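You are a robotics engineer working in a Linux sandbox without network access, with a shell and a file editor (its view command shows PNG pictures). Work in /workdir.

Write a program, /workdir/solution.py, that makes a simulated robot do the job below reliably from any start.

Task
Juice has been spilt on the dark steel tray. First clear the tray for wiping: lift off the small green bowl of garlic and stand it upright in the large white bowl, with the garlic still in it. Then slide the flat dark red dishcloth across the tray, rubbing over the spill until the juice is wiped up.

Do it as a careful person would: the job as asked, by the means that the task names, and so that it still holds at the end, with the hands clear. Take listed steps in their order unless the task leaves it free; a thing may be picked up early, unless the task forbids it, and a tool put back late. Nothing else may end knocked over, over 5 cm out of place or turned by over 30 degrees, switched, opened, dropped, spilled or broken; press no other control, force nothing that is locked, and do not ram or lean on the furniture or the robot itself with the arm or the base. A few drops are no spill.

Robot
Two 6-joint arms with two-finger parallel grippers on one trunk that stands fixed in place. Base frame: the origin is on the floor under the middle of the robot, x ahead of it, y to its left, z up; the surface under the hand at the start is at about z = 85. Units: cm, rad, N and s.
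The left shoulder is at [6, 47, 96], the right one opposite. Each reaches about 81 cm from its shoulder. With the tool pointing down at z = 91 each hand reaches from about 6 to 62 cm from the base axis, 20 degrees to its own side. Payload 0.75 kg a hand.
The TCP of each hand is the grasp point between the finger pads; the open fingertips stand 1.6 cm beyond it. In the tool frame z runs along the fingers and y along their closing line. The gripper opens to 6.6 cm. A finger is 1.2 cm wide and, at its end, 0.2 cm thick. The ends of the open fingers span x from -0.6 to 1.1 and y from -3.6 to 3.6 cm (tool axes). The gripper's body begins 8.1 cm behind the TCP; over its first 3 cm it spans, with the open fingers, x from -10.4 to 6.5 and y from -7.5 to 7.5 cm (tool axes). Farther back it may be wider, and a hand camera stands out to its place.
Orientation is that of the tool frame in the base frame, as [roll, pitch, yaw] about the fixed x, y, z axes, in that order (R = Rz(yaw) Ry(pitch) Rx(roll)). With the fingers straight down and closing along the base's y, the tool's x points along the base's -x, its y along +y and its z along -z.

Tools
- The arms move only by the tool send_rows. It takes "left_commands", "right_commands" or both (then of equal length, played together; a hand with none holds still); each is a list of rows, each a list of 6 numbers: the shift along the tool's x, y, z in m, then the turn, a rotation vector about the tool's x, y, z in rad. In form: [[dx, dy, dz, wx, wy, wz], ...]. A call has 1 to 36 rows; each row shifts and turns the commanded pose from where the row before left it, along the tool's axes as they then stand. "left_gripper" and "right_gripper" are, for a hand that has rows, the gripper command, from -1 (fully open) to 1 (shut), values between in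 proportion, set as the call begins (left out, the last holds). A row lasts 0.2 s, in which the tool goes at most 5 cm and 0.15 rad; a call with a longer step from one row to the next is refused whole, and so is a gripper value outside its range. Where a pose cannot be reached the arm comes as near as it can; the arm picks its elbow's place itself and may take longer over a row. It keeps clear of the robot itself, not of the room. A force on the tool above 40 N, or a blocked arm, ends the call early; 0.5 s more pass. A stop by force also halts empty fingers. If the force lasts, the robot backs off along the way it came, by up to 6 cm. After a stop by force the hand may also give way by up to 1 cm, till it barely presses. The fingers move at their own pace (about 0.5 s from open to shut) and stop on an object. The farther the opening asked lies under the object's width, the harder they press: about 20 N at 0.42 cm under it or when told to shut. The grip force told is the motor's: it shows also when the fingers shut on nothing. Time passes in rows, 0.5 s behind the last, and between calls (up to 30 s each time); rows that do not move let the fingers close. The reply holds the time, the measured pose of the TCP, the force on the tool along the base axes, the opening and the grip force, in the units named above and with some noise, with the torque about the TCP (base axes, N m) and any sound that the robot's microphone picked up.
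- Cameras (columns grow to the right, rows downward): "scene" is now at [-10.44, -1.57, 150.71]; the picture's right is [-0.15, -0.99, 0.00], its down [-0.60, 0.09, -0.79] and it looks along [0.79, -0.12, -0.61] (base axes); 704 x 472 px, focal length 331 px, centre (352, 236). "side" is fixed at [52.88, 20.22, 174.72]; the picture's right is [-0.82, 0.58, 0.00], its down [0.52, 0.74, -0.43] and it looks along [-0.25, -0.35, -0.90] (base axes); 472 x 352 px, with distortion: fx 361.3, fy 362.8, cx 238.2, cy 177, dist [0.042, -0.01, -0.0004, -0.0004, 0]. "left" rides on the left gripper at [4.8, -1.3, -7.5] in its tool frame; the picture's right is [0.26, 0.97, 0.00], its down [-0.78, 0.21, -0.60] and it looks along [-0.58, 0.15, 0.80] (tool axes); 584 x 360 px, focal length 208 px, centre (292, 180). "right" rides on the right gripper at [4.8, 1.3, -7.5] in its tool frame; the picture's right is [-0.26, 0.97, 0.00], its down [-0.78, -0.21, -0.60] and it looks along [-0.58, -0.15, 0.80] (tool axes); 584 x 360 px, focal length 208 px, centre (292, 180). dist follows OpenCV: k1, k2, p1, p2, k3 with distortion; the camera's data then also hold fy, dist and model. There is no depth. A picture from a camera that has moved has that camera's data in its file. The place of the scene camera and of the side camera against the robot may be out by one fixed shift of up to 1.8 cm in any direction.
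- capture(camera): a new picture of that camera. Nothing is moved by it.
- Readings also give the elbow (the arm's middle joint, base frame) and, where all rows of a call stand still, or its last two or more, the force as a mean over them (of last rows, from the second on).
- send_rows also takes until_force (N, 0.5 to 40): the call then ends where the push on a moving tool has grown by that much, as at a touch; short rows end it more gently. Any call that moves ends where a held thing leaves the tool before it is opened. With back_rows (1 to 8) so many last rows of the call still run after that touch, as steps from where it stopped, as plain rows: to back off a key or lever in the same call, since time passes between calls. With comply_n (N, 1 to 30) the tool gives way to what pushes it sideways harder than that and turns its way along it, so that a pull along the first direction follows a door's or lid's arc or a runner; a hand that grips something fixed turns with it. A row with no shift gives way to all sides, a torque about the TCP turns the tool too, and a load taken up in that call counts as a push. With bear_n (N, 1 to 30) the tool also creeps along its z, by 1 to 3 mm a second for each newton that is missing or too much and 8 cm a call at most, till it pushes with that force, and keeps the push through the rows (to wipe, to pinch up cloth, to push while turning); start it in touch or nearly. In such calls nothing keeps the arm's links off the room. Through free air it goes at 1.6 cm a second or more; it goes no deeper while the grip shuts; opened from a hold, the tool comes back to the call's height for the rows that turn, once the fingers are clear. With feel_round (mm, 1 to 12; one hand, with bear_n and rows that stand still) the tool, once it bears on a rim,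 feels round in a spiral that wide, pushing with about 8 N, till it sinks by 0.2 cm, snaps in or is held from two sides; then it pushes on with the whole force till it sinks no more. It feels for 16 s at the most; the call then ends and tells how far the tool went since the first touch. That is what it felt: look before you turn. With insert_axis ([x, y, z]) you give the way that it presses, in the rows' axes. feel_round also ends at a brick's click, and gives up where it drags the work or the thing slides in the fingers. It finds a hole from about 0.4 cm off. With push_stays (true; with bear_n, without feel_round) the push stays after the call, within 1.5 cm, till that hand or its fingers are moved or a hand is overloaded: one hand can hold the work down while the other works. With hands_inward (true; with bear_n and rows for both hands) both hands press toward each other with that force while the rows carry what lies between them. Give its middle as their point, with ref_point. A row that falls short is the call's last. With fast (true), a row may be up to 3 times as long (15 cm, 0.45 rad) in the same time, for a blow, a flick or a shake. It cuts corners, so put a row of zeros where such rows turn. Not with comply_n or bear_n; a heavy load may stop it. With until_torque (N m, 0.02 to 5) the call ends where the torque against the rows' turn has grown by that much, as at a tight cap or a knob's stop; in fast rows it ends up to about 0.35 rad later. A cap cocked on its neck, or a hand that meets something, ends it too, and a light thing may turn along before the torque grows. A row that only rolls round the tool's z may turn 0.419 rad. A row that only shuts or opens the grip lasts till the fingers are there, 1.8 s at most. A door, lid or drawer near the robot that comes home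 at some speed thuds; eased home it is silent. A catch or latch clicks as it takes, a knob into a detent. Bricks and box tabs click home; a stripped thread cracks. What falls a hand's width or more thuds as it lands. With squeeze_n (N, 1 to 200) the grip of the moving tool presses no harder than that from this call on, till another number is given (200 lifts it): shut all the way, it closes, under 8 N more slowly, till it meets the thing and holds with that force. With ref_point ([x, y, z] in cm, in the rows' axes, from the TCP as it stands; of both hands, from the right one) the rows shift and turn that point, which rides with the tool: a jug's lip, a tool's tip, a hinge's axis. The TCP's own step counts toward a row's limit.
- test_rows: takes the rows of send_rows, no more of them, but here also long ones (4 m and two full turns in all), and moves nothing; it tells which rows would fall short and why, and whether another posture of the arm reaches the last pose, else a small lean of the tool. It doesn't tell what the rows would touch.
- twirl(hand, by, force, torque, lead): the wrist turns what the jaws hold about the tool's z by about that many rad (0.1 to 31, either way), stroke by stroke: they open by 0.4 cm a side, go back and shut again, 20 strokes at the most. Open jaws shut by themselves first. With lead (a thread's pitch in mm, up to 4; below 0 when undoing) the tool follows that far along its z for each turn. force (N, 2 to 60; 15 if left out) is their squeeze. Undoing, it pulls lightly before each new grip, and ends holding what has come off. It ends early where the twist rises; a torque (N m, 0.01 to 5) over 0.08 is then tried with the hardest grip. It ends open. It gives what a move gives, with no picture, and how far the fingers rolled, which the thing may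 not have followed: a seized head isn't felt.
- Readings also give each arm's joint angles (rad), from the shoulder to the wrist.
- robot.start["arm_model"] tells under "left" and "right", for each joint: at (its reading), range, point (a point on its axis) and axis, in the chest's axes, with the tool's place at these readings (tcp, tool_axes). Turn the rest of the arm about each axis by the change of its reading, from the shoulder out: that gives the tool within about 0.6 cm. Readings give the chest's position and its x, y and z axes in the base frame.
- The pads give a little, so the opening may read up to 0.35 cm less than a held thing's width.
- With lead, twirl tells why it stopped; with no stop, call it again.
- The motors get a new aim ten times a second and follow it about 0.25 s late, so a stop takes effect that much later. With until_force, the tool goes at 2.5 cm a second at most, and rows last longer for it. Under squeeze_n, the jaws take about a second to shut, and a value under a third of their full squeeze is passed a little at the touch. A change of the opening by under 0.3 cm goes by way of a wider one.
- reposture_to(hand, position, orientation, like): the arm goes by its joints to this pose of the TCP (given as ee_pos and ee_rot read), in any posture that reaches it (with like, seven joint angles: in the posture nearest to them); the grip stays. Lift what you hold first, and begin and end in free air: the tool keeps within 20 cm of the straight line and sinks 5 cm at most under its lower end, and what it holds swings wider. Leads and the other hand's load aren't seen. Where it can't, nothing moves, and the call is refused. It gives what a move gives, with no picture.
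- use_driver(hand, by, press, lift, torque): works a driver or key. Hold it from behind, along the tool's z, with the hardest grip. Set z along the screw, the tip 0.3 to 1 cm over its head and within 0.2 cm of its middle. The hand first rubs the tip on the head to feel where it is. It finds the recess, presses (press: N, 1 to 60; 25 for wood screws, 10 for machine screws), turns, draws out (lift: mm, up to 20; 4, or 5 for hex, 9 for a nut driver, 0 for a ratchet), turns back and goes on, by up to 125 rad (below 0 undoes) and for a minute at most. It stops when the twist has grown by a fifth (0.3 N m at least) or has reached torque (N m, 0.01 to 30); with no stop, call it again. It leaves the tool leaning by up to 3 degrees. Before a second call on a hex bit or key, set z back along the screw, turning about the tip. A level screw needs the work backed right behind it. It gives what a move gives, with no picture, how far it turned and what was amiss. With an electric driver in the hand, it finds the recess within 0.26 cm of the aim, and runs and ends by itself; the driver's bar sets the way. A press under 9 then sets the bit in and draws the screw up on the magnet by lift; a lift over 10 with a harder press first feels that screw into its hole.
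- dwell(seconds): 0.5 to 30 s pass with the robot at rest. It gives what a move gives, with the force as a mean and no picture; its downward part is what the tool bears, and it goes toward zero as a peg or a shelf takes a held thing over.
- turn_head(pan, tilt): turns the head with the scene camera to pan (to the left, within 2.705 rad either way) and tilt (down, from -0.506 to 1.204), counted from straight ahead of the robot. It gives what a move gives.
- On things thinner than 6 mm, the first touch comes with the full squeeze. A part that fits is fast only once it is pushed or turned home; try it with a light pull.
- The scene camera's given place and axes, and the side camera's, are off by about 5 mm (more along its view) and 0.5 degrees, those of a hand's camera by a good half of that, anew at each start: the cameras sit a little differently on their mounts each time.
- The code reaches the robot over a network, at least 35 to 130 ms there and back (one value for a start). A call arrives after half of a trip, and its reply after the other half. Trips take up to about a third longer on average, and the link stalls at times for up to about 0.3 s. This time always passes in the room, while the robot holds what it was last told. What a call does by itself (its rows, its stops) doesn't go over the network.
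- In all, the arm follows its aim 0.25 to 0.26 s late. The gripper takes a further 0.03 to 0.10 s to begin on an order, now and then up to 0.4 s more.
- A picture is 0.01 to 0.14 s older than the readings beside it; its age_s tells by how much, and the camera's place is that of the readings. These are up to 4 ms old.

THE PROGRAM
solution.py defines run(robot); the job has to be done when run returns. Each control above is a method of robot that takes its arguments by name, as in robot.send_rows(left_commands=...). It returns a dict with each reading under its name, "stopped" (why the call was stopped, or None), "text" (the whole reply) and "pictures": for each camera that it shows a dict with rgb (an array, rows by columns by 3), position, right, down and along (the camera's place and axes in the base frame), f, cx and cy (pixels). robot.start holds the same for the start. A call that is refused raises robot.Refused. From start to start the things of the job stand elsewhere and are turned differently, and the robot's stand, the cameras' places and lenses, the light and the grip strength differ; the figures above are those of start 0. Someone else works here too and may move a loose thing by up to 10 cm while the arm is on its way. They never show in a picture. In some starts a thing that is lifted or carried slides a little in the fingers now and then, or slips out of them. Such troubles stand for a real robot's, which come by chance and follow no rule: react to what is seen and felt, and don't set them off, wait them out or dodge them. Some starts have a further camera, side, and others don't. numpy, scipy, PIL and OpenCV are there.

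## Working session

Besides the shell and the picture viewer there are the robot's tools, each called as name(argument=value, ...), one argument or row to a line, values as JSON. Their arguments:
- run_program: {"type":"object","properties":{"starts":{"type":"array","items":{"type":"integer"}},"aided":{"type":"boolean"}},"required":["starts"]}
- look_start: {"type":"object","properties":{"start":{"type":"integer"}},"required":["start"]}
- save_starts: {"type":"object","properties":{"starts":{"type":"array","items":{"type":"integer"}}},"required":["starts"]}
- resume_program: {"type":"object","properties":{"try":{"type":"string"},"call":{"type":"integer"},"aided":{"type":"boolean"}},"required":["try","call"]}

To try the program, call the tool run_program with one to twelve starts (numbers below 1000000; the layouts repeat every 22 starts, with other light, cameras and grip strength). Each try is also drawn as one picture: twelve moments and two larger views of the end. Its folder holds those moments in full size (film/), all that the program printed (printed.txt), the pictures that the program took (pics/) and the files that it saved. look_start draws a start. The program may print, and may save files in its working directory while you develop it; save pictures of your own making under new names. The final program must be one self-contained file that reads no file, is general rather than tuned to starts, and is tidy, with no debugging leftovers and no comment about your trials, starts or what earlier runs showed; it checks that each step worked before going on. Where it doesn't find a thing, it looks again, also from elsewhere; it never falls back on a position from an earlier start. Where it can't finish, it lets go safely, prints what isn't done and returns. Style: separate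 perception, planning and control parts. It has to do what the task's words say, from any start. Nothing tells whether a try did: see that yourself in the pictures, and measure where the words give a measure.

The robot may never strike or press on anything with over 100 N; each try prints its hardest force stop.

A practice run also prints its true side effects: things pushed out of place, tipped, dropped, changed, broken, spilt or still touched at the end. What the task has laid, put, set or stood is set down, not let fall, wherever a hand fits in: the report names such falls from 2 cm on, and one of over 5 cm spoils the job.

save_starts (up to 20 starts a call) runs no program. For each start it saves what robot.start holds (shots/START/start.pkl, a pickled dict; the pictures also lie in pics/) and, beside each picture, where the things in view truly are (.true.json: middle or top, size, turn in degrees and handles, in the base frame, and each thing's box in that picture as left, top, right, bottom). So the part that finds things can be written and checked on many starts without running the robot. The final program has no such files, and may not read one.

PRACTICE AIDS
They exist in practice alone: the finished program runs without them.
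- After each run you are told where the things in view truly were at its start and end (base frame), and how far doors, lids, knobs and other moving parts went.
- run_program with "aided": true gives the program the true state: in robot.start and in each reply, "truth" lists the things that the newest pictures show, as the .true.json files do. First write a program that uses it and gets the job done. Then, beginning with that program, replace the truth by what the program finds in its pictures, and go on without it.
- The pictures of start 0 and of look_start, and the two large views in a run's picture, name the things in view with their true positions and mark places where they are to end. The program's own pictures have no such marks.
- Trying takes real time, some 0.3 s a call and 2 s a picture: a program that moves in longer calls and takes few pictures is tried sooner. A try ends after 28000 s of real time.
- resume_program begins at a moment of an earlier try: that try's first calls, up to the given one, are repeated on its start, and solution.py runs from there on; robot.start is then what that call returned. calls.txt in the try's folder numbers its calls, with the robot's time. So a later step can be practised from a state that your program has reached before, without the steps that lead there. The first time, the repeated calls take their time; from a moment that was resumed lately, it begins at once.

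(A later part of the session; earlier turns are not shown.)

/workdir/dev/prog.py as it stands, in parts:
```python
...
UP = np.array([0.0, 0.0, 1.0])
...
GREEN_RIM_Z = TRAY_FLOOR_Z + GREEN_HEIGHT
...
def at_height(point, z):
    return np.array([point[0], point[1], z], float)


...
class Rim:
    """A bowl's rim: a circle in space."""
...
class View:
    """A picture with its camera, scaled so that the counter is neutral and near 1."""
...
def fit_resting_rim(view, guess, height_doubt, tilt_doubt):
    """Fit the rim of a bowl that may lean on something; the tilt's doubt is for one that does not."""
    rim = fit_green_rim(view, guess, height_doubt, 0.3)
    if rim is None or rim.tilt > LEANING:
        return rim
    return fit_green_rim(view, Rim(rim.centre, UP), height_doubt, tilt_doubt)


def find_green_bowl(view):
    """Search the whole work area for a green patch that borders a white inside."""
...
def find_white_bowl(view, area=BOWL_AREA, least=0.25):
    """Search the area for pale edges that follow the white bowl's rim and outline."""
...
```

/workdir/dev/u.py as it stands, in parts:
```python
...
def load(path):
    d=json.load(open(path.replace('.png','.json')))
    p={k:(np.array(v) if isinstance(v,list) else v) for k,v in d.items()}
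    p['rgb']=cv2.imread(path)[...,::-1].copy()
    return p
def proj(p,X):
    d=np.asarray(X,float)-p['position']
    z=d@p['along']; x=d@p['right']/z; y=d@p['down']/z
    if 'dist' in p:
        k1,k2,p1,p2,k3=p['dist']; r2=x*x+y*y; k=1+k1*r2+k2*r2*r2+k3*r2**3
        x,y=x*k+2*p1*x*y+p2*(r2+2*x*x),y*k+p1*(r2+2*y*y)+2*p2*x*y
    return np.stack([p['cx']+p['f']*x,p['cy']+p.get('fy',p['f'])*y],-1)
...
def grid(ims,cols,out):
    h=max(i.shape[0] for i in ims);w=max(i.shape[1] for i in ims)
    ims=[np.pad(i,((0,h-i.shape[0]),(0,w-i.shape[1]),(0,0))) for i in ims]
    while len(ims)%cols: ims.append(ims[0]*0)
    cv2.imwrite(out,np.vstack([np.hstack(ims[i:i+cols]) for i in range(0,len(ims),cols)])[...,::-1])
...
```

```bash
cd /workdir; cat dev/c_control.py; cat dev/build.sh; cat dev/spy.py; cat dev/drop.json
```

```text
# --------------------------------------------------------------------------
# Control
# --------------------------------------------------------------------------

FULL_OPENING = 6.6
ROWS_PER_CALL = 36
STILL = [0.0] * 6
RISING_LAG = 2.5                    # how far a loaded arm stays below its aim when it rises
SQUEEZES_N = (3.0, 5.5, 7.5, 11.0, 16.0, 60.0)
TOUCH_N = 6.0
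PRESS_N = 4.0
BOWL_ATTEMPTS = 10
WIPE_ATTEMPTS = 8
LEAST_ROUNDS = 2                    # the second round takes up drops too small for the head camera


class Setback(Exception):
    """A step did not work out."""


class Arm:
    """One arm. It remembers its commanded pose (aim), which the soft joints only come near."""

    def __init__(self, robot, side):
        self.robot, self.side = robot, side
        self.reach = Reach(robot.start, side)
        self.reading = robot.start
        self.aim = self.pose
        self.twist = None           # how the hand is truly turned against its reading, in tool axes

    @property
    def pose(self):
        angles = self.reading[self.side + "_ee_rot"]
        return Pose(np.array(self.reading[self.side + "_ee_pos"], float),
                    Rotation.from_euler("xyz", angles).as_matrix())

    @property
    def holds(self):
        return self.reading[self.side + "_width"] > 0.12 and self.reading[self.side + "_grip_force"] > 5.0

    def send(self, rows, opening=None, **options):
        """Play the rows; returns why they ended early, or None."""
        if opening is not None:
            options[self.side + "_gripper"] = 1.0 - 2.0 * min(opening / FULL_OPENING, 1.0)
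        for first in range(0, len(rows), ROWS_PER_CALL):
            options[self.side + "_commands"] = rows[first:first + ROWS_PER_CALL]
            try:
                self.reading = self.robot.send_rows(**options)
            except self.robot.Refused as refusal:
                self.aim = self.pose
                raise Setback(f"a move was refused: {refusal}") from refusal
            if self.reading["stopped"] or "out of reach" in self.reading["text"]:
                self.aim = self.pose
                return self.reading["stopped"] or "out of reach"
        return None

    def move(self, *poses, pace=2.5, **options):
        rows = rows_through([self.aim, *poses], pace)
        self.aim = poses[-1]
        stopped = self.send(rows, **options)
        if stopped:
            raise Setback(f"the {self.side} arm's move ended early ({stopped})")

    def steer(self, *poses, **options):
        """Go on through the poses, allowing for how far the arm now lags its aim."""
        lag = self.aim.position - self.pose.position
        self.move(*(pose.shifted(lag) for pose in poses), **options)

    def feel_down(self, depth):
        """Sink slowly by so much, or until something is touched."""
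        start, self.aim = self.aim, self.aim.shifted(-depth * UP)
        self.send(rows_through([start, self.aim], 0.3), until_force=TOUCH_N)

    def set_fingers(self, opening):
        self.send([STILL] * 2, opening=opening)

    def shut_gently(self):
        """Raise the squeeze by steps, so that what is gripped turns into line without a jerk."""
        for force in SQUEEZES_N:
            self.send([STILL], opening=0.0, squeeze_n=force)

    def look(self):
        view = View(self.robot.capture(camera=self.side)["pictures"][self.side])
        if self.twist is not None:
            view.turn_about(self.pose.position, self.pose.axes @ self.twist @ self.pose.axes.T)
        return view

    def learn_vertical(self, seen_up):
        """Correct the hand camera by the way in which it saw an upright thing lean."""
        self.twist = turn_3d(np.cross(seen_up, UP) @ self.pose.axes)

    def park(self):
        """Draw the fingers out of whatever they are at, then take the hand out of the way."""
        depth = COUNTER_Z + 14.0 - self.pose.position[2]
        if depth > 0.0:
            self.move(self.aim.shifted((depth + 1.0) * unit(UP - self.aim.axes[:, 2])), pace=1.2)
        way = way_to_park(self.reach, self.aim)
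        if np.linalg.norm(self.pose.position - way[-1].position) > 4.0:
            self.move(*way, pace=3.5)


class Head:
    """The head camera, with the shift that makes it agree with the hand camera."""

    GAZES = ((-0.1, 0.85), (-0.4, 0.8), (0.25, 0.8), (-0.1, 0.6))      # pan, tilt

    def __init__(self, robot):
        self.robot = robot
        self.shift = np.zeros(3)
        self.gaze = None
        self.view = None            # the newest one

    def look(self, gaze=GAZES[0]):
        if gaze != self.gaze:
            self.robot.turn_head(pan=gaze[0], tilt=gaze[1])
            self.gaze = gaze
        self.view = View(self.robot.capture(camera="scene")["pictures"]["scene"], self.shift)
        return self.view

    def search(self, name, finder):
        """Find a thing in the newest view, or else in new ones with the head turned elsewhere."""
        found = finder(self.view)
        for gaze in self.GAZES:
            if found is None:
                found = finder(self.look(gaze))
        if found is None:
            raise Setback(f"{name} is not to be seen")
        return found

    def align(self, true, guess):
        """Shift the camera so that it sees the green bowl where a hand camera does; returns the shift."""
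        seen = fit_green_rim(self.view, Rim(at_height(guess.centre, true.centre[2]), true.normal), 0.01, 0.03)
        if seen is None or gap_2d(seen.centre, true.centre) > 5.0:
            return np.zeros(3)
        shift = at_height(true.centre - seen.centre, 0.0)
        self.shift = self.shift + shift
        self.view.origin = self.view.origin + shift
        log("shift", self.shift)
        return shift

    def survey_tray(self):
        tray = self.search("the tray", find_tray)
        cloth = self.search("the dishcloth", find_cloth)
        return tray, cloth, find_juice(self.view, tray)


class Carrier:
    """Handles the green bowl with one arm, by a pinch on its rim."""

    def __init__(self, arm, head):
        self.arm, self.head, self.reach = arm, head, arm.reach
        self.as_pinched = None      # the rim in the tool frame when the fingers shut
        self.held = None            # the same as last seen; None while the fingers are open

    @property
    def carried(self):
        return self.arm.pose.to_base(self.held)

    def holding(self, place, foot_z):
        return holding_pose(self.reach, self.held, place, foot_z)

    def sight(self, rim, leeway):
        """The resting bowl's rim as the hand camera sees it, and the view of it."""
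        view = self.arm.look()
        seen = fit_resting_rim(view, rim, 1.5, 0.1)
        log("look", seen, "lean", np.degrees(self.arm.aim.lean))
        if seen is None or gap_2d(seen.centre, rim.centre) > leeway:
            raise Setback("the green bowl is no longer where it was")
        if self.arm.twist is None and rim.tilt < 0.01 and seen.tilt < 0.2:
            self.arm.learn_vertical(seen.normal)
            return self.sight(rim, leeway)
        if seen.tilt < 0.12:
            seen.normal = UP
        return seen, view

    def hover(self, pinch, rim):
        """Hold the hand over the bowl and look at it from there."""
        way = [self.reach.leaned(pinch.pose(rim).backed(back)) for back in (19.0, 11.0)]
        self.arm.move(*way, opening=pinch.opening(rim), pace=3.0)
        return self.sight(rim, 5.0)

    def grip(self, rim, white):
        """Close in on the best side of the rim by sight, and shut the fingers on it."""
        pinch, strain = best_pinch(self.reach, rim, white)
        log("pinch", np.degrees(pinch.heading), pinch.raised, pinch.play, "strain", strain)
        if strain >= IMPOSSIBLE_STRAIN:
            raise Setback("no side of the green bowl can be gripped")
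        if angle_between(pinch.pose(rim).axes[:, 1], self.arm.aim.axes[:, 1]) > 0.25:
            rim, _ = self.hover(pinch, rim)
        for back in (4.0, 0.0):
            self.arm.steer(pinch.pose(rim).backed(back), opening=pinch.opening(rim), pace=1.2)
            rim, _ = self.sight(rim, 1.5)
        miss = (pinch.pose(rim).position - self.arm.pose.position) @ self.arm.pose.axes
        log("pinch error", miss)
        if np.abs(miss).max() > 2.0:
            raise Setback("the fingers are kept from the rim")
        if np.abs(miss).max() > 0.6:
            self.arm.steer(pinch.pose(rim), pace=0.6)
        self.arm.set_fingers(opening_for_wall(1.2, pinch.skew(rim)[1]))
        self.held = self.as_pinched = pinch.held_rim(rim)
        self.arm.shut_gently()
        if not self.arm.holds:
            raise Setback("the fingers shut beside the rim")

    def check_hold(self, firm=False):
        """See how the bowl now sits in the fingers."""
        seen = fit_green_rim(self.arm.look(), self.carried, 1.5, 0.25)
        if seen is None or not self.arm.holds:
            raise Setback("the green bowl has left the fingers")
        self.held = self.arm.pose.to_tool(seen)
        log("held", self.held, "base", seen, "tilt", np.degrees(seen.tilt))
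        if firm and not is_well_held(self.held, self.as_pinched):
            raise Setback("the green bowl has slid in the fingers")

    def lift(self, white):
        """Lift the bowl free and hold it level from the shoulder's side; returns the way back."""
        self.arm.move(freeing_pose(self.reach, self.arm.aim, self.carried, white), pace=1.0)
        self.check_hold(firm=True)
        freed = self.arm.aim
        cramped = gap_2d(self.carried.centre, white.centre) < NEAR_WHITE
        foot_z = WHITE_RIM_Z + 1.5 if cramped else max(TRAY_RIM_Z + 1.5, self.carried.foot[2])
        level = self.holding(level_carry_place(self.reach, self.carried.foot, foot_z), foot_z)
        way = turning_way(self.reach, self.held, self.arm.pose, level)
        self.arm.steer(*way, pace=1.5)
        self.check_hold(firm=not cramped)
        return [*way[::-1], freed] if cramped else [self.arm.aim]

    def sight_white_bowl(self, white):
        """Where the white bowl stands now, measured from the held one in the same picture."""
        view = self.head.look()
        shift = self.head.align(self.carried, self.carried)
        white = (find_white_bowl(view, area_around(white.centre + shift, 4.0), 0.2)
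                 or self.head.search("the white bowl", find_white_bowl))
        log("sight", white)
        return white

    def carry_over(self, white):
        """Bring the bowl over the white one; returns the place to lower it to."""
        foot_z = WHITE_RIM_Z + 1.5 + RISING_LAG
        white = self.sight_white_bowl(white)
        way = [self.holding(place_beside(self.reach, white, self.carried.foot, foot_z), foot_z)]
        for _ in range(4):
            self.arm.move(*way, self.holding(place_inside(self.reach, white), foot_z - 0.5))
            self.check_hold()
            white = self.sight_white_bowl(white)
            place, way = place_inside(self.reach, white), []
            if gap_2d(self.carried.foot, place) < 2.8:
                return place
        raise Setback("the green bowl does not come over the white one")

    def stand_in(self, white):
        """Lift the bowl into the white one; if that fails on the way, take it back."""
        way_back = self.lift(white)
        try:
            place = self.carry_over(white)
        except Setback:
            if self.arm.holds:
                rise = max(0.0, self.arm.aim.position[2] - way_back[0].position[2])
                self.arm.move(way_back[0].shifted(rise * UP), *way_back)
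            raise
        self.arm.move(self.holding(place, WHITE_FLOOR_Z + 4.5), pace=1.8)
        self.check_hold()
        self.stand_at(place, WHITE_FLOOR_Z)

    def stand_on_tray(self, place, white):
        self.lift(white)
        self.arm.steer(self.holding(place, self.carried.foot[2]), pace=1.5)
        self.check_hold()
        self.arm.move(self.holding(place, TRAY_FLOOR_Z + 1.8), pace=0.9)
        self.stand_at(place, TRAY_FLOOR_Z)

    def stand_at(self, place, floor_z):
        self.arm.steer(self.holding(place, floor_z + 1.8), pace=0.6)
        self.check_hold()
        self.let_go(floor_z)

    def let_go(self, floor_z=TRAY_FLOOR_Z):
        """Lower the bowl until it stands, if it is still held, and only then open the fingers."""
        if self.held is None:
            return
        for _ in range(4):
            height = self.carried.foot[2] - floor_z
            if self.arm.holds and height > 1.0:
                self.arm.feel_down(height + 1.4)
        DEBUG_LOOK(self.arm)
        self.arm.set_fingers(opening_for_wall(1.1, min(self.carried.tilt, 0.6)))
        self.held = None
        DEBUG_LOOK(self.arm)


class Wiper:
    """Slides the cloth about the tray under the open fingertips of one hand."""

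    def __init__(self, arm):
        self.arm = arm
        self.pressing = False

    def press(self, cloth, lean):
        """Come down by sight on the cloth's middle."""
        middle = cloth.centre
        for back, leeway in ((11.0, 4.0), (5.0, 2.0)):
            press = pressing_pose(self.arm.reach, middle, lean)
            self.arm.move(press.backed(back + 3.0), press.backed(back), opening=5.0, pace=3.5)
            seen = find_cloth(self.arm.look(), area_around(middle, 22.0))
            log("cloth", seen)
            if seen is None or gap_2d(seen.centre, middle) > leeway:
                raise Setback("the dishcloth is no longer where it was")
            middle = seen.centre
        self.arm.steer(pressing_pose(self.arm.reach, middle, lean).backed(1.5), pace=1.0)
        self.pressing = True
        self.arm.send([STILL] * 10, bear_n=PRESS_N)

    def check_cloth(self):
        pose = self.arm.pose
        if not shows_cloth_at(self.arm.look(), pose.position + 2.0 * pose.axes[:, 0]):
            raise Setback("the dishcloth is not under the fingertips")

    def slide(self, cloth, places):
        """Lead the cloth's middle through the places, and see that it comes along."""
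        farthest = max([cloth.centre, *places], key=self.arm.reach.distance)
        self.press(cloth, self.arm.reach.lean_for(at_height(farthest, CLOTH_TOP_Z + 8.0), np.radians(15.0)))
        log("pressing", self.arm.pose.position, np.degrees(self.arm.aim.lean))
        self.check_cloth()
        poses = [self.arm.aim.shifted(at_height(place - cloth.centre, 0.0)) for place in places]
        for leg in (poses[:1], poses[1:]):
            self.arm.move(*leg, pace=1.5, bear_n=PRESS_N)
            self.check_cloth()

    def lift_off(self):
        """Take the fingertips off the cloth; pressing has left the aim deeper than it was sent."""
        if self.pressing:
            self.pressing = False
            self.arm.move(self.arm.aim.backed(9.0), pace=1.5)
            self.arm.aim = Pose(self.arm.pose.position + 0.8 * UP, self.arm.aim.axes)


class Job:
    """The two steps. Each looks from parked hands, and acts unless it finds its work done."""

    def __init__(self, robot):
        self.robot = robot
        self.head = Head(robot)
        self.left, self.right = (Carrier(Arm(robot, side), self.head) for side in ("left", "right"))
        self.wiper = Wiper(self.left.arm)
        self.stood = False          # whether the green bowl was last set down in the white one
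        self.has_garlic = True
        self.rounds = 0
        self.cloth_home = None
        self.wet = np.empty((0, 2))

    def clear_hands(self):
        """Set down and let go whatever is held, and park both hands."""
        self.wiper.lift_off()
        for carrier in (self.left, self.right):
            carrier.let_go()
            carrier.arm.park()

    def repeat(self, step, attempts):
        trouble = "the attempts ran out"
        for _ in range(attempts):
            try:
                self.clear_hands()
                self.head.look()
                DEBUG_SIDE(self.robot)
                if step():
                    return
            except Setback as setback:
                trouble = setback
                print(f"Looking afresh: {setback}.")
        raise Setback(trouble)

    def bowl_step(self):
        white = self.head.search("the white bowl", find_white_bowl)
        green = self.head.search("the green bowl", find_green_bowl)
        log("scene", green, white)
        carrier, pinch, place = self.choose_carrier(green, white)
        log(carrier.arm.side, "relay", place)
        seen, close_view = carrier.hover(pinch, green)
        shift = self.head.align(seen, green)
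        white.centre = white.centre + shift
        self.has_garlic = shows_garlic(close_view, seen)
        if self.stood and is_inside(seen, white) and seen.tilt < LEANING:
            return True
        self.stood = False
        carrier.grip(seen, white)
        if place is None:
            carrier.stand_in(white)
            self.stood = True
        else:
            carrier.stand_on_tray(place + shift[:2], white)
        return False

    def choose_carrier(self, green, white):
        """The right arm, or else the left one with a place on the tray to hand the bowl on at."""
        if self.stood:
            return self.right, Pinch(self.right.reach, 0.0, 0.0, 1.5), None
        right_pinch, right_strain = best_pinch(self.right.reach, green, white)
        left_pinch, left_strain = best_pinch(self.left.reach, green, white)
        if right_strain > EASY_STRAIN and left_strain < right_strain - 0.15:
            place = relay_place((self.left.reach, self.right.reach), *self.head.survey_tray())
            if place is not None:
                _, strain = best_pinch(self.right.reach, Rim(at_height(place, GREEN_RIM_Z), UP), white)
                if strain < right_strain - 0.12:
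                    return self.left, left_pinch, place
        return self.right, right_pinch, None

    def wipe_step(self):
        tray, cloth, juice = self.head.survey_tray()
        log("juice", len(juice) * JUICE_CELL ** 2, tray, cloth)
        if self.rounds >= LEAST_ROUNDS and len(juice) == 0:
            return True
        if self.rounds == 0:
            self.cloth_home = cloth.centre
        self.wet = np.concatenate([self.wet, juice])
        if len(self.wet) == 0:
            self.wet = tray.centre[None]
        room = cloth_room(tray, cloth)
        strokes = rubbing_strokes(room, self.wet if self.rounds < LEAST_ROUNDS else juice)
        self.wiper.slide(cloth, [*strokes, cloth_rest(room, self.cloth_home, self.wet)])
        self.rounds += 1
        return False


def run(robot):
    job = Job(robot)
    job.repeat(job.bowl_step, BOWL_ATTEMPTS)
    if DEBUG_BOWL_ONLY(): return print("bowl done", job.has_garlic)
    job.repeat(job.wipe_step, WIPE_ATTEMPTS)
    print("Done", job.has_garlic)
#!/bin/bash
cd /workdir
cat dev/a_perception.py dev/b_planning.py dev/c_control.py > dev/prog.py
if [ "$1" = final ]; then cp dev/prog.py solution.py; else
cat dev/prog.py > solution.py
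cat >> solution.py <<'F'

import sys; sys.path.insert(0,'/workdir/dev')
from spy import *
_run=run
def run(robot):
    import contextlib,traceback
    with open('log.txt','w') as f, contextlib.redirect_stdout(f):
        try: _run(Spy(robot))
        except Done: pass
        except Exception: traceback.print_exc(file=f)
    print(open('log.txt').read().strip().split('\n')[-1][:200])
F
fi
python3 -m py_compile solution.py
"""development only: logs every call, with the truth where given; can let the bowl go in mid-carry to practise recovery"""
import numpy as np,sys,json,os
np.set_printoptions(precision=2,suppress=True,linewidth=200)
def log(*a): print(' *',*[(f'Rim{x.centre} n{x.normal} s{x.support:.2f}' if type(x).__name__=='Rim' else f'Rect{x.centre} {x.half*2} {np.degrees(x.yaw):.0f}' if type(x).__name__=='Rectangle' else (f'{x:.2f}' if isinstance(x,float) else x)) for x in a])
def DEBUG_SIDE(robot):
    if 'side' in robot.start['pictures']: robot.capture(camera='side')
WHITE=[(41.4,-28.7),(49.5,-24.6),(28.4,-28.3),(49.3,-30.3),(47.5,-29.7),(46.1,-29.6),(43.1,-26.7),(36.3,-25.3),(47.8,-28.1),(46.5,-26.5),(49.3,-19.9),(54.1,-26.6),(45.7,-22.1),(35,-21.8),(39.1,-24.7),(39.6,-22.4),(50.5,-27.2),(49.8,-23.2),(32.5,-26.6),(41.3,-27.1),(40.2,-21.8),(44,-27.2)]
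class Done(BaseException): pass
class Spy:
    def __init__(s,robot):
        s._r=robot;s.start=robot.start;s.Refused=robot.Refused;s.n=0;s.last={};s.prev=robot.start;s.drop=None;s.sighted=False
        s.cfg=json.load(open('/workdir/dev/drop.json')) if os.path.exists('/workdir/dev/drop.json') else {}
        for t in robot.start.get('truth',[]):
            if t['name']=='large white bowl':
                lay=int(np.argmin(np.linalg.norm(np.array(WHITE)-t['centre'][:2],axis=1)));s.drop=s.cfg.get(str(lay));print('layout',lay,'drop',s.drop)
    def __getattr__(s,name):
        f=getattr(s._r,name)
        def call(**kw):
            holding=s.prev['right_grip_force']>8 and s.prev['right_width']>0.12
            if name=='capture' and kw['camera']=='scene' and holding: s.sighted=True
            if name=='send_rows' and s.drop and s.sighted and holding and 'right_commands' in kw:
                rows=kw['right_commands'];k=max(1,int(round(s.drop*len(rows))));s.drop=None
                f(right_commands=rows[:k]);f(right_commands=[[0]*6]*2,right_gripper=0.62);r=f(right_commands=[[0]*6],right_gripper=1.0);s.n+=2
                r=dict(r,stopped='let go for practice')
                if s.cfg.get('only'):
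                    s._r.dwell(seconds=1.0);c=s._r.capture(camera='right');DEBUG_SIDE(s._r)
                    print('DROP from',r['right_ee_pos'],[(t['centre'],t.get('tilt')) for t in c['truth'] if t['name'] in('green bowl','large white bowl')]);raise Done()
            else: r=f(**kw)
            s.n+=1
            if 'right_width' in r: s.prev=r
            if name=='send_rows':
                for h in('left','right'):
                    if h+'_commands' in kw:
                        print(s.n,h[0],len(kw[h+'_commands']),'t',r['clock'],r[h+'_ee_pos'],'F',r[h+'_force'],'w',r[h+'_width'],r[h+'_grip_force'],'q4',r[h+'_joint angles'][3],(r['stopped'] or '')[:110],*[l for l in r['text'].split('\n') if 'sound' in l or 'heard' in l or 'thud' in l or 'out of reach' in l])
            elif name=='capture':
                out=[]
                for t in r.get('truth',[]):
                    k={'green bowl':'G','large white bowl':'W','dark red dishcloth':'C','dark steel tray':'T'}.get(t['name'])
                    if k:
                        v=(t['centre'],t.get('tilt'),t.get('yaw'))
                        if s.last.get(k)!=v: out.append(f'{k}{v[0]} tilt {v[1]} yaw {v[2]}');s.last[k]=v
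                print(s.n,'capture',kw['camera'],*out)
            return r
        return call
def DEBUG_LOOK(arm): arm.look()
def DEBUG_BOWL_ONLY(): return os.path.exists('/workdir/dev/drop.json')
{"0":0.3,"1":0.4,"5":0.6,"6":0.7,"7":0.8,"12":0.75}
```

```bash
cd /workdir; ls runs/017_start7 runs/017_start7/pics | head -80; cat runs/017_start7/log.txt | cut -c1-220 | tail -60; cat dev/u.py dev/pics.py dev/ends.py dev/film.py dev/t5.py
```

```text
runs/017_start7:
calls.txt
film
film.png
log.txt
pics
printed.txt
solution.py

runs/017_start7/pics:
000_left.json
000_left.png
000_right.json
000_right.png
000_scene.json
000_scene.png
000_side.json
000_side.png
005_scene.json
005_scene.png
006_side.json
006_side.png
009_right.json
009_right.png
010_right.json
010_right.png
012_right.json
012_right.png
014_right.json
014_right.png
025_right.json
025_right.png
028_right.json
028_right.png
029_scene.json
029_scene.png
034_right.json
034_right.png
036_right.json
036_right.png
038_scene.json
038_scene.png
039_side.json
039_side.png
041_right.json
041_right.png
044_right.json
044_right.png
046_right.json
046_right.png
048_right.json
048_right.png
052_scene.json
052_scene.png
053_side.json
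053_side.png
055_right.json
055_right.png
058_right.json
058_right.png
060_right.json
060_right.png
062_right.json
062_right.png
073_right.json
073_right.png
076_right.json
076_right.png
078_right.json
078_right.png
082_scene.json
082_scene.png
083_side.json
083_side.png
084_scene.json
084_scene.png
086_scene.json
086_scene.png
088_scene.json
088_scene.png
69 r 9 t 90.3 [21.14, -39.85, 112.76] F [1.7, 2.8, -8.1] w 1.85 0.0 q4 1.876 
70 capture scene
71 capture side
72 capture scene
74 capture scene
76 capture scene
78 capture scene
Looking afresh: the green bowl is not to be seen.
80 capture scene
81 capture side
82 capture scene
84 capture scene
86 capture scene
88 capture scene
Looking afresh: the green bowl is not to be seen.
90 capture scene
91 capture side
92 capture scene
94 capture scene
96 capture scene
98 capture scene
Looking afresh: the green bowl is not to be seen.
100 capture scene
101 capture side
102 capture scene
104 capture scene
106 capture scene
108 capture scene
Looking afresh: the green bowl is not to be seen.
110 capture scene
111 capture side
112 capture scene
114 capture scene
116 capture scene
118 capture scene
Looking afresh: the green bowl is not to be seen.
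120 capture scene
121 capture side
122 capture scene
124 capture scene
126 capture scene
128 capture scene
Looking afresh: the green bowl is not to be seen.
130 capture scene
131 capture side
132 capture scene
134 capture scene
136 capture scene
138 capture scene
Looking afresh: the green bowl is not to be seen.
Traceback (most recent call last):
  File "solution.py", line 1086, in run
    try: _run(Spy(robot))
         ~~~~^^^^^^^^^^^^
  File "solution.py", line 1075, in run
    job.repeat(job.bowl_step, BOWL_ATTEMPTS)
    ~~~~~~~~~~^^^^^^^^^^^^^^^^^^^^^^^^^^^^^^
  File "solution.py", line 1019, in repeat
    raise Setback(trouble)
<run_path>.Setback: the green bowl is not to be seen
import json,cv2,numpy as np,pickle,glob,os
def load(path):
    d=json.load(open(path.replace('.png','.json')))
    p={k:(np.array(v) if isinstance(v,list) else v) for k,v in d.items()}
    p['rgb']=cv2.imread(path)[...,::-1].copy()
    return p
def proj(p,X):
    d=np.asarray(X,float)-p['position']
    z=d@p['along']; x=d@p['right']/z; y=d@p['down']/z
    if 'dist' in p:
        k1,k2,p1,p2,k3=p['dist']; r2=x*x+y*y; k=1+k1*r2+k2*r2*r2+k3*r2**3
        x,y=x*k+2*p1*x*y+p2*(r2+2*x*x),y*k+p1*(r2+2*y*y)+2*p2*x*y
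    return np.stack([p['cx']+p['f']*x,p['cy']+p.get('fy',p['f'])*y],-1)
def circ(c,r,n=48):
    a=np.linspace(0,2*np.pi,n,endpoint=False)
    return np.array(c)+r*np.stack([np.cos(a),np.sin(a),0*a],-1)
def dots(im,P,col=(255,0,255),s=1,r=1):
    for u,v in P:
        if np.isfinite(u) and abs(u)<5000 and abs(v)<5000: cv2.circle(im,(int(round((u+.5)*s-.5)),int(round((v+.5)*s-.5))),r,col,-1)
def grid(ims,cols,out):
    h=max(i.shape[0] for i in ims);w=max(i.shape[1] for i in ims)
    ims=[np.pad(i,((0,h-i.shape[0]),(0,w-i.shape[1]),(0,0))) for i in ims]
    while len(ims)%cols: ims.append(ims[0]*0)
    cv2.imwrite(out,np.vstack([np.hstack(ims[i:i+cols]) for i in range(0,len(ims),cols)])[...,::-1])
def ortho(p,z,x0,x1,y0,y1,res=0.1):
    xs=np.arange(x1,x0,-res);ys=np.arange(y1,y0,-res)
    X,Y=np.meshgrid(xs,ys,indexing='ij')
    uv=proj(p,np.stack([X,Y,0*X+z],-1)).astype(np.float32)
    return cv2.remap(p['rgb'],uv[...,0],uv[...,1],cv2.INTER_LINEAR)
def gam(im,g=0.7): return (255*(im/255.)**g).astype(np.uint8)
def start(s):
    d=pickle.load(open(f'/workdir/shots/{s}/start.pkl','rb'));T={}
    for f in glob.glob(f'/workdir/shots/{s}/pics/*.true.json'):
        for t in json.load(open(f))['things']: T[t['name']]=t
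    return d,T
STARTS=[s for s in sorted(int(x) for x in os.listdir('/workdir/shots')) if os.path.exists(f'/workdir/shots/{s}/start.pkl')]
import sys;sys.path.insert(0,'/workdir/dev')
from u import *
d=sys.argv[1];cam=sys.argv[2];cols=int(sys.argv[3]);sel=sys.argv[4:]
ims=[]
for f in sorted(glob.glob(f'{d}/pics/*_{cam}.png')):
    n=os.path.basename(f)[:3]
    if sel and str(int(n)) not in sel: continue
    if not sel and n=='000': continue
    im=cv2.imread(f)[...,::-1].copy();cv2.putText(im,n,(5,20),0,0.7,(255,255,0),2);ims.append(im)
grid(ims,cols,'/workdir/viz/a.png');print(len(ims))
"""end state of runs from the side camera (or scene): python3 dev/ends.py RUNPREFIX"""
import sys;sys.path.insert(0,'/workdir/dev')
from u import *
ims=[]
ds=[d for a in sys.argv[1:] for d in sorted(glob.glob(f'/workdir/runs/{a}*'),key=lambda d:int(d.split('start')[-1]))]
for d in ds:
    fs=[f for f in sorted(glob.glob(d+'/pics/*_side.png')) if '000_' not in f] or sorted(glob.glob(d+'/pics/*_scene.png'))
    im=gam(ortho(load(fs[-1]),86,17,75,-44,35,0.18),0.7).copy()
    cv2.putText(im,d.split('/')[-1],(5,315),0,0.5,(255,0,255),1);ims.append(im)
grid(ims,3,'/workdir/viz/a.png')
"""amplified orange change on the tray, side camera, start vs each later picture"""
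import sys;sys.path.insert(0,'/workdir/dev')
from u import *
ims=[]
ds=[d for a in sys.argv[2:] for d in sorted(glob.glob(f'/workdir/runs/{a}*'),key=lambda d:int(d.split('start')[-1]))]
for d in ds:
    fs=sorted(glob.glob(d+'/pics/*_side.png'))
    if len(fs)<2: continue
    o=lambda f: cv2.GaussianBlur(ortho(load(f),85.4,32,70,-10,34,0.2).astype(np.float32),(0,0),1.5)
    a=o(fs[0])
    for f in fs[-int(sys.argv[1]):]:
        b=o(f);dd=(b[...,0]-b[...,2])-(a[...,0]-a[...,2]);ab=b[...,0]-b[...,2]
        m=np.abs(dd)>40
        v=np.where(m,ab-np.median(ab[40:90,40:120]),dd)
        im=np.repeat(np.clip(128+v*14,0,255).astype(np.uint8)[...,None],3,2).copy()
        cv2.putText(im,d.split('/')[-1],(5,15),0,0.45,(255,0,255),1);ims.append(im)
grid(ims,6,'/workdir/viz/a.png')
import sys;sys.path.insert(0,'/workdir/dev')
from u import *
import time,prog
from prog import *
np.set_printoptions(precision=2,suppress=True,linewidth=200)
d,T=start(0);R={s:Reach(d,s) for s in('right','left')}
def rim(c,n): n=unit(np.array(n,float));return Rim(np.array(c,float),n)
cases={'nominal':((56.5,5.1,90.7),(0,0,1),(49.3,-19.9)),'far':((61.5,5.1,90.7),(0,0,1),(54,-26.6)),'relay':((59.5,1,90.7),(0,0,1),(54,-26.6)),
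'A0':((47.8,-9.4,90.8),(0,-.35,.94),(41.4,-28.7)),'A1':((50.4,-9.4,90.9),(0,-.48,.87),(49.5,-24.6)),'A15':((44.3,-9.2,91),(0,-.45,.89),(39.6,-22.4)),
'B2':((39.4,-13.7,90.3),(0,0,1),(28.4,-28.3)),'B4':((50.3,-11.8,90.3),(0,0,1),(47.5,-29.7)),'B5':((49.1,-14.9,90.3),(0,0,1),(46.1,-29.7)),'B9':((45.4,-11.5,90.3),(0,0,1),(46.4,-26.6)),
'Bx':((44,-11.5,90.3),(0,0,1),(35,-23.5)),
'C6':((44.2,-23.9,91.6),(-.06,-.22,.97),(43.1,-26.7)),'C7':((37.3,-22,91.7),(-.3,-.42,.85),(36.3,-25.3)),'C12':((46.4,-19,91.7),(-.2,-.56,.8),(45.7,-22.1)),
'Cmid':((45.7,-22.1,91),(0,0,1),(45.7,-22.1)),'Cnear':((44.5,-23,91.1),(0,0,1),(45.7,-22.1)),'Cback':((43,-24,91.7),(.4,.3,.85),(45.7,-22.1)),'Cfar':((48.5,-20.5,91.7),(-.45,-.27,.85),(45.7,-22.1)),'Cright':((47,-25,91.7),(-.2,.5,.85),(45.7,-22.1)),
'inleaning':((50,-0.5,91.2),(0,.35,.94),(45.7,-22.1)),'oncloth':((46,0,91.2),(.15,0,.98),(40,-22.1))}
for k,(c,n,w) in cases.items():
    g=rim(c,n);W=Rim(at_height(w,93.6),UP);out=[]
    for s in R:
        t=time.time();p,st=best_pinch(R[s],g,W);po=p.pose(g)
        room=clearance(hand_outline(p.opening(g))@po.axes.T+po.position,W,is_inside(g,W))
        out.append(f'{s[0]} {st:.2f} h{np.degrees(p.heading):.0f} r{p.raised} p{p.play} lean{np.degrees(po.lean):.0f} skew{np.degrees(p.skew(g)).round()} room{room:.1f}')
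    print(k,*out,f'{time.time()-t:.2f}s',sep=' | ')
for f in sorted(glob.glob('runs/014_start15/pics/*_scene.png'))[1:9]:
    g=find_green_bowl(View(load(f)));print(g and (g.centre,round(np.degrees(g.tilt)),round(g.support,2)))
o=[]
for s in STARTS:
    d,T=start(s);g=find_green_bowl(View(d['pictures']['scene']));o.append(g and f"{gap_2d(g.centre,T['green bowl']['centre']):.1f}/{np.degrees(g.tilt):.0f}")
print(o)
```

```bash
cd /workdir; head -70 runs/017_start7/log.txt | cut -c1-200; python3 - <<'E'
import sys;sys.path.insert(0,'dev')
from u import *
ims=[]
for n in ('082','084','086','088'):
    p=load(f'runs/017_start7/pics/{n}_scene.png');c=proj(p,[36,-24,91]).astype(int)
    im=p['rgb'][max(0,c[1]-70):c[1]+70,max(0,c[0]-80):c[0]+80]
    ims.append(cv2.resize(im,None,fx=3,fy=3,interpolation=cv2.INTER_CUBIC))
grid(ims,2,'viz/a.png')
E
```

```text
layout 7 drop 0.8
1 l 11 t 2.8 [21.29, 40.14, 112.97] F [8.4, -2.4, 11.0] w 6.59 0.1 q4 1.866 
2 r 9 t 5.1 [21.39, -40.05, 112.89] F [8.6, 3.7, 7.5] w 6.59 0.0 q4 1.873 
4 capture scene G[56.5, 5.1, 88.0] tilt 0 yaw -90.0 C[41.7, 1.8, 86.0] tilt None yaw None W[36.3, -25.3, 89.3] tilt 0 yaw 176.0
5 capture side
 * scene Rim[58.16  4.45 90.7 ] n[-0.  0.  1.] s0.52 Rim[ 37.3 -26.8  93.6] n[0. 0. 1.] s0.47
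 * right relay None
6 r 18 t 11.5 [49.58, -4.02, 98.68] F [-13.0, -14.2, -2.7] w 3.89 0.2 q4 1.215 
7 capture right T[50.5, 13.1, 85.8] tilt 0 yaw -90.0
 * look Rim[55.89  6.09 91.22] n[-0.06  0.02  1.  ] s0.63 lean 36.77
8 capture right
 * look Rim[55.41  6.17 91.14] n[-0. -0.  1.] s0.63 lean 36.77
 * shift [-2.33  1.75  0.  ]
 * garlic 0.87
 * pinch 0.00 0.00 2.60 strain 0.28
9 r 6 t 13.8 [50.32, 0.5, 93.46] F [-17.2, -18.0, -3.0] w 3.89 0.1 q4 1.044 
10 capture right
 * look Rim[55.48  6.29 90.89] n[-0.02 -0.01  1.  ] s0.57 lean 35.04
11 r 4 t 15.3 [52.06, 2.65, 89.7] F [-18.3, -20.5, -1.4] w 3.89 0.0 q4 0.874 
12 capture right
 * look Rim[55.52  6.24 90.82] n[-0.02 -0.01  1.  ] s0.54 lean 35.62
 * pinch error [-0.09 -0.16 -0.21]
13 r 2 t 16.6 [52.12, 2.73, 89.71] F [0.2, -0.7, 4.1] w 2.41 0.1 q4 0.871 
14 r 1 t 18.1 [52.05, 2.79, 89.53] F [-4.8, -5.6, 1.4] w 1.18 1.4 q4 0.876 
15 r 1 t 18.9 [52.01, 2.73, 89.21] F [7.2, 7.0, 2.7] w 0.55 4.9 q4 0.885 
16 r 1 t 20.2 [51.97, 2.63, 89.12] F [-2.8, -3.9, 0.8] w 0.48 7.5 q4 0.887 
17 r 1 t 21.4 [51.96, 2.64, 89.12] F [-10.6, -11.7, 0.0] w 0.48 10.9 q4 0.887 
18 r 1 t 22.7 [51.96, 2.65, 89.11] F [-10.4, -11.0, -0.4] w 0.48 13.1 q4 0.885 
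19 r 1 t 24.0 [51.96, 2.66, 89.11] F [-9.9, -11.8, -0.6] w 0.44 21.8 q4 0.885 
20 r 6 t 25.7 [51.17, 1.89, 91.48] F [21.4, 23.5, -3.6] w 0.44 21.9 q4 0.885 
21 capture right G[55.6, 4.9, 91.2] tilt 15 yaw -84.0
 * held Rim[0.36 5.27 0.54] n[ 0.05  0.3  -0.95] s0.44 base Rim[54.13  5.57 93.89] n[-0.21 -0.16  0.96] s0.44 tilt 15.42
 * overlap 2.76 swing 0.06
22 r 7 t 27.8 [46.94, -2.92, 96.06] F [-21.1, -20.7, -8.2] w 0.44 22.2 q4 0.803 
23 capture right G[50.6, 0.2, 94.4] tilt 2 yaw -83.0
 * held Rim[0.36 5.22 0.55] n[ 0.05  0.32 -0.95] s0.43 base Rim[50.23  1.08 97.02] n[0.03 0.02 1.  ] s0.43 tilt 2.13
 * overlap 2.82 swing 0.05
24 capture scene
 * shift [-2.3   1.57  0.  ]
 * sight Rim[ 34.9  -25.23  93.6 ] n[0. 0. 1.] s0.50
27 r 14 t 33.1 [35.58, -22.35, 101.09] F [8.8, 7.5, 1.1] w 0.0 15.4 q4 1.843 let go for practice
Looking afresh: the right arm's move ended early (let go for practice).
28 capture right G[37.8, -21.1, 89.3] tilt 25 yaw -78.0
29 r 2 t 34.3 [35.57, -22.35, 101.09] F [9.2, 7.5, 1.4] w 1.7 0.0 q4 1.843 
30 capture right
31 r 9 t 37.0 [20.68, -39.86, 113.31] F [7.5, 3.9, 6.3] w 1.7 0.1 q4 1.873 
32 capture scene
33 capture side
 * scene Rim[ 37.23 -22.12  90.7 ] n[-0.23 -0.33  0.92] s0.64 Rim[ 35.  -25.3  93.6] n[0. 0. 1.] s0.33
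 * right relay None
34 r 17 t 41.8 [28.73, -22.36, 100.31] F [0.3, 1.1, 5.4] w 3.81 0.2 q4 2.084 
35 capture right
 * look Rim[ 37.64 -20.62  92.27] n[-0.21 -0.43  0.88] s0.68 lean 18.50
 * shift [-0.52  2.48  0.  ]
 * garlic 0.47
 * pinch 120.00 0.00 1.50 strain 0.65
36 r 30 t 48.5 [44.0, -27.86, 101.9] F [1.4, -1.5, 6.3] w 1.89 0.0 q4 1.583 
37 capture right
 * look Rim[ 37.74 -23.3   89.79] n[-0.21 -0.25  0.94] s0.61 lean 32.58
38 r 8 t 50.8 [42.93, -26.42, 93.17] F [1.8, -0.5, 5.7] w 1.89 0.0 q4 1.744 
39 capture right
 * look Rim[ 37.31 -22.61  90.43] n[-0.24 -0.25  0.94] s0.55 lean 22.89
40 r 4 t 52.3 [42.28, -24.52, 90.33] F [0.6, -1.4, 10.1] w 1.85 0.1 q4 1.808 
41 capture right G[36.6, -21.5, 89.3] tilt 26 yaw -67.0 W[36.4, -25.6, 89.3] tilt 0 yaw -179.0
 * look None lean 22.08
Looking afresh: the green bowl is no longer where it was.
42 r 9 t 54.7 [42.35, -26.31, 97.57] F [0.2, 0.6, -9.2] w 1.89 0.1 q4 1.662 
43 r 17 t 58.7 [20.83, -39.83, 113.11] F [9.4, 3.0, 7.7] w 1.89 0.0 q4 1.876 
44 capture scene G[36.4, -21.7, 89.1] tilt 17 yaw -70.0 W[36.4, -25.7, 89.3] tilt 0 yaw -179.0
45 capture side
```

View /workdir/viz/a.png

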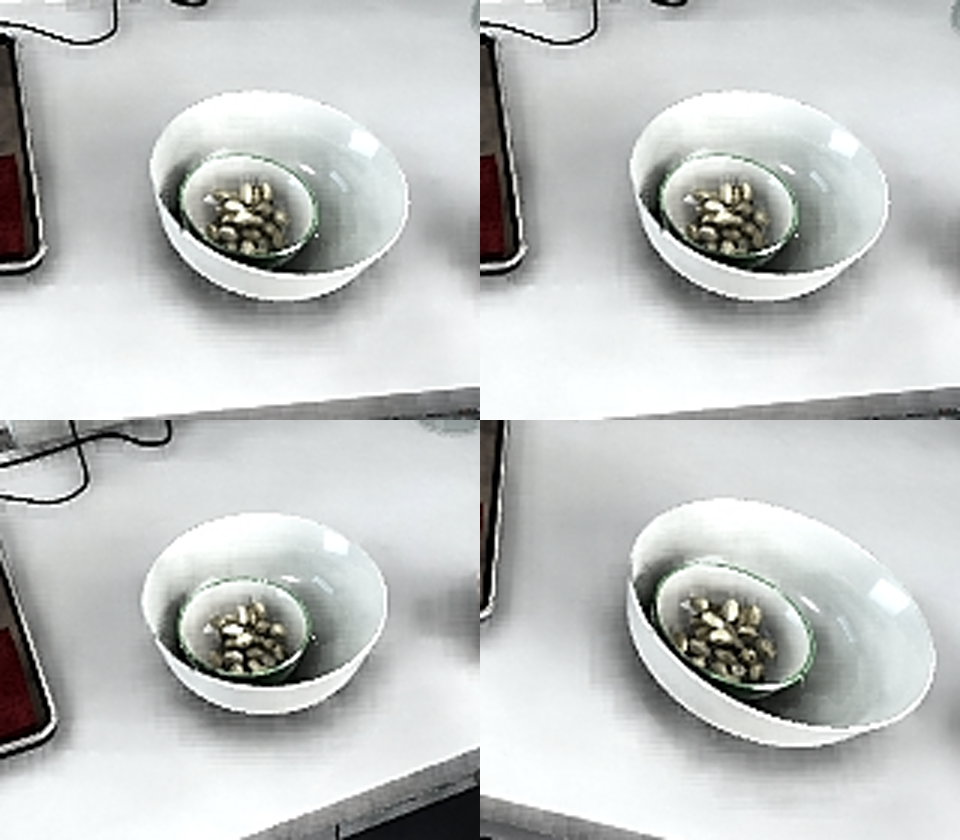

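```bash
cd /workdir; cat > dev/t6.py <<'E'
import sys;sys.path.insert(0,'/workdir/dev')
from u import *
import prog
from prog import *
prog.log=lambda *a:None
np.set_printoptions(precision=2,suppress=True,linewidth=200)
for d in sorted(glob.glob('runs/01[2-7]*')):
    fs=sorted(glob.glob(d+'/pics/*_scene.png'))
    f=fs[-1]
    v=View(load(f));w=find_white_bowl(v)
    if w is None: print(d,'no white');continue
    g=find_green_bowl(v)
    h=fit_resting_rim(v,Rim(at_height(w.centre,GREEN_RIM_Z),UP),0.01,0.001)
    s=lambda g: g and (f'{g.centre[:2]-w.centre[:2]} {np.degrees(g.tilt):.0f} {g.support:.2f}')
    print(d,f'{w.support:.2f}',s(g),'|',s(h))
E
python3 dev/t6.py
```

```text
runs/012_start0 0.43 [1.23 0.48] 0 0.53 | [1.22 0.49] 0 0.54
runs/012_start1 0.46 [1.   0.75] 0 0.50 | [0.99 0.76] 0 0.49
runs/012_start10 0.41 [1.6  1.08] 0 0.53 | [1.6  1.08] 0 0.52
runs/012_start11 0.42 [ 7.84 32.68] 0 0.35 | None
runs/012_start2 0.48 [0.64 1.55] 0 0.62 | [0.64 1.55] 0 0.61
runs/012_start3 0.46 [1.7  0.39] 0 0.63 | [1.7  0.39] 0 0.63
runs/012_start5 0.46 [1.48 0.64] 0 0.67 | [1.49 0.64] 0 0.67
runs/012_start7 0.39 [1.62 0.4 ] 0 0.62 | [1.62 0.4 ] 0 0.59Traceback (most recent call last):
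  File "/workdir/dev/t6.py", line 9, in <module>
    f=fs[-1]
      ~~^^^^
IndexError: list index out of range
```

```bash
cd /workdir; sed -i 's/    f=fs\[-1\]/    if not fs: continue\n    f=fs[-1]/' dev/t6.py; python3 dev/t6.py | tail -n +9
```

```text
runs/014_start11 0.42 [1.51 0.51] 0 0.52 | [1.51 0.52] 0 0.52
runs/014_start12 0.43 [1.9  0.91] 0 0.73 | [1.9  0.91] 0 0.73
runs/014_start13 0.35 [0.1  1.84] 0 0.59 | [0.11 1.84] 0 0.59
runs/014_start14 0.46 [2.08 0.63] 0 0.54 | [2.09 0.63] 0 0.53
runs/014_start15 no white
runs/014_start16 0.45 [2.59 0.25] 0 0.60 | [2.6  0.25] 0 0.60
runs/015_start0 0.36 [13.46 30.19] 0 0.47 | None
runs/015_start1 0.28 [ 6.28 25.63] 0 0.32 | None
runs/015_start10 0.28 [ 5.29 21.24] 0 0.36 | None
runs/015_start12 0.27 [ 8.68 21.71] 0 0.36 | None
runs/015_start2 0.50 [27.77 27.82] 0 0.38 | None
runs/015_start4 0.27 [ 7.19 30.17] 0 0.34 | None
runs/015_start5 no white
runs/015_start6 0.34 [11.57 28.37] 0 0.34 | None
runs/015_start7 0.48 [18.3  26.63] 0 0.47 | None
runs/015_start9 0.30 [ 8.29 26.71] 0 0.33 | None
runs/016_start2 0.43 [27.94 33.15] 0 0.72 | None
runs/017_start0 0.41 [1.39 0.64] 0 0.51 | [1.39 0.65] 0 0.51
runs/017_start1 0.45 [1.39 1.62] 0 0.51 | [1.4  1.63] 0 0.51
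runs/017_start12 0.46 [1.48 0.36] 0 0.74 | [1.48 0.36] 0 0.73
runs/017_start5 0.44 [1.12 1.3 ] 0 0.76 | [1.12 1.3 ] 0 0.76
runs/017_start6 0.42 [ 3.02 -0.26] 0 0.52 | [ 3.02 -0.25] 0 0.51
runs/017_start7 0.39 None | [-0.25  2.3 ] 0 0.63
```

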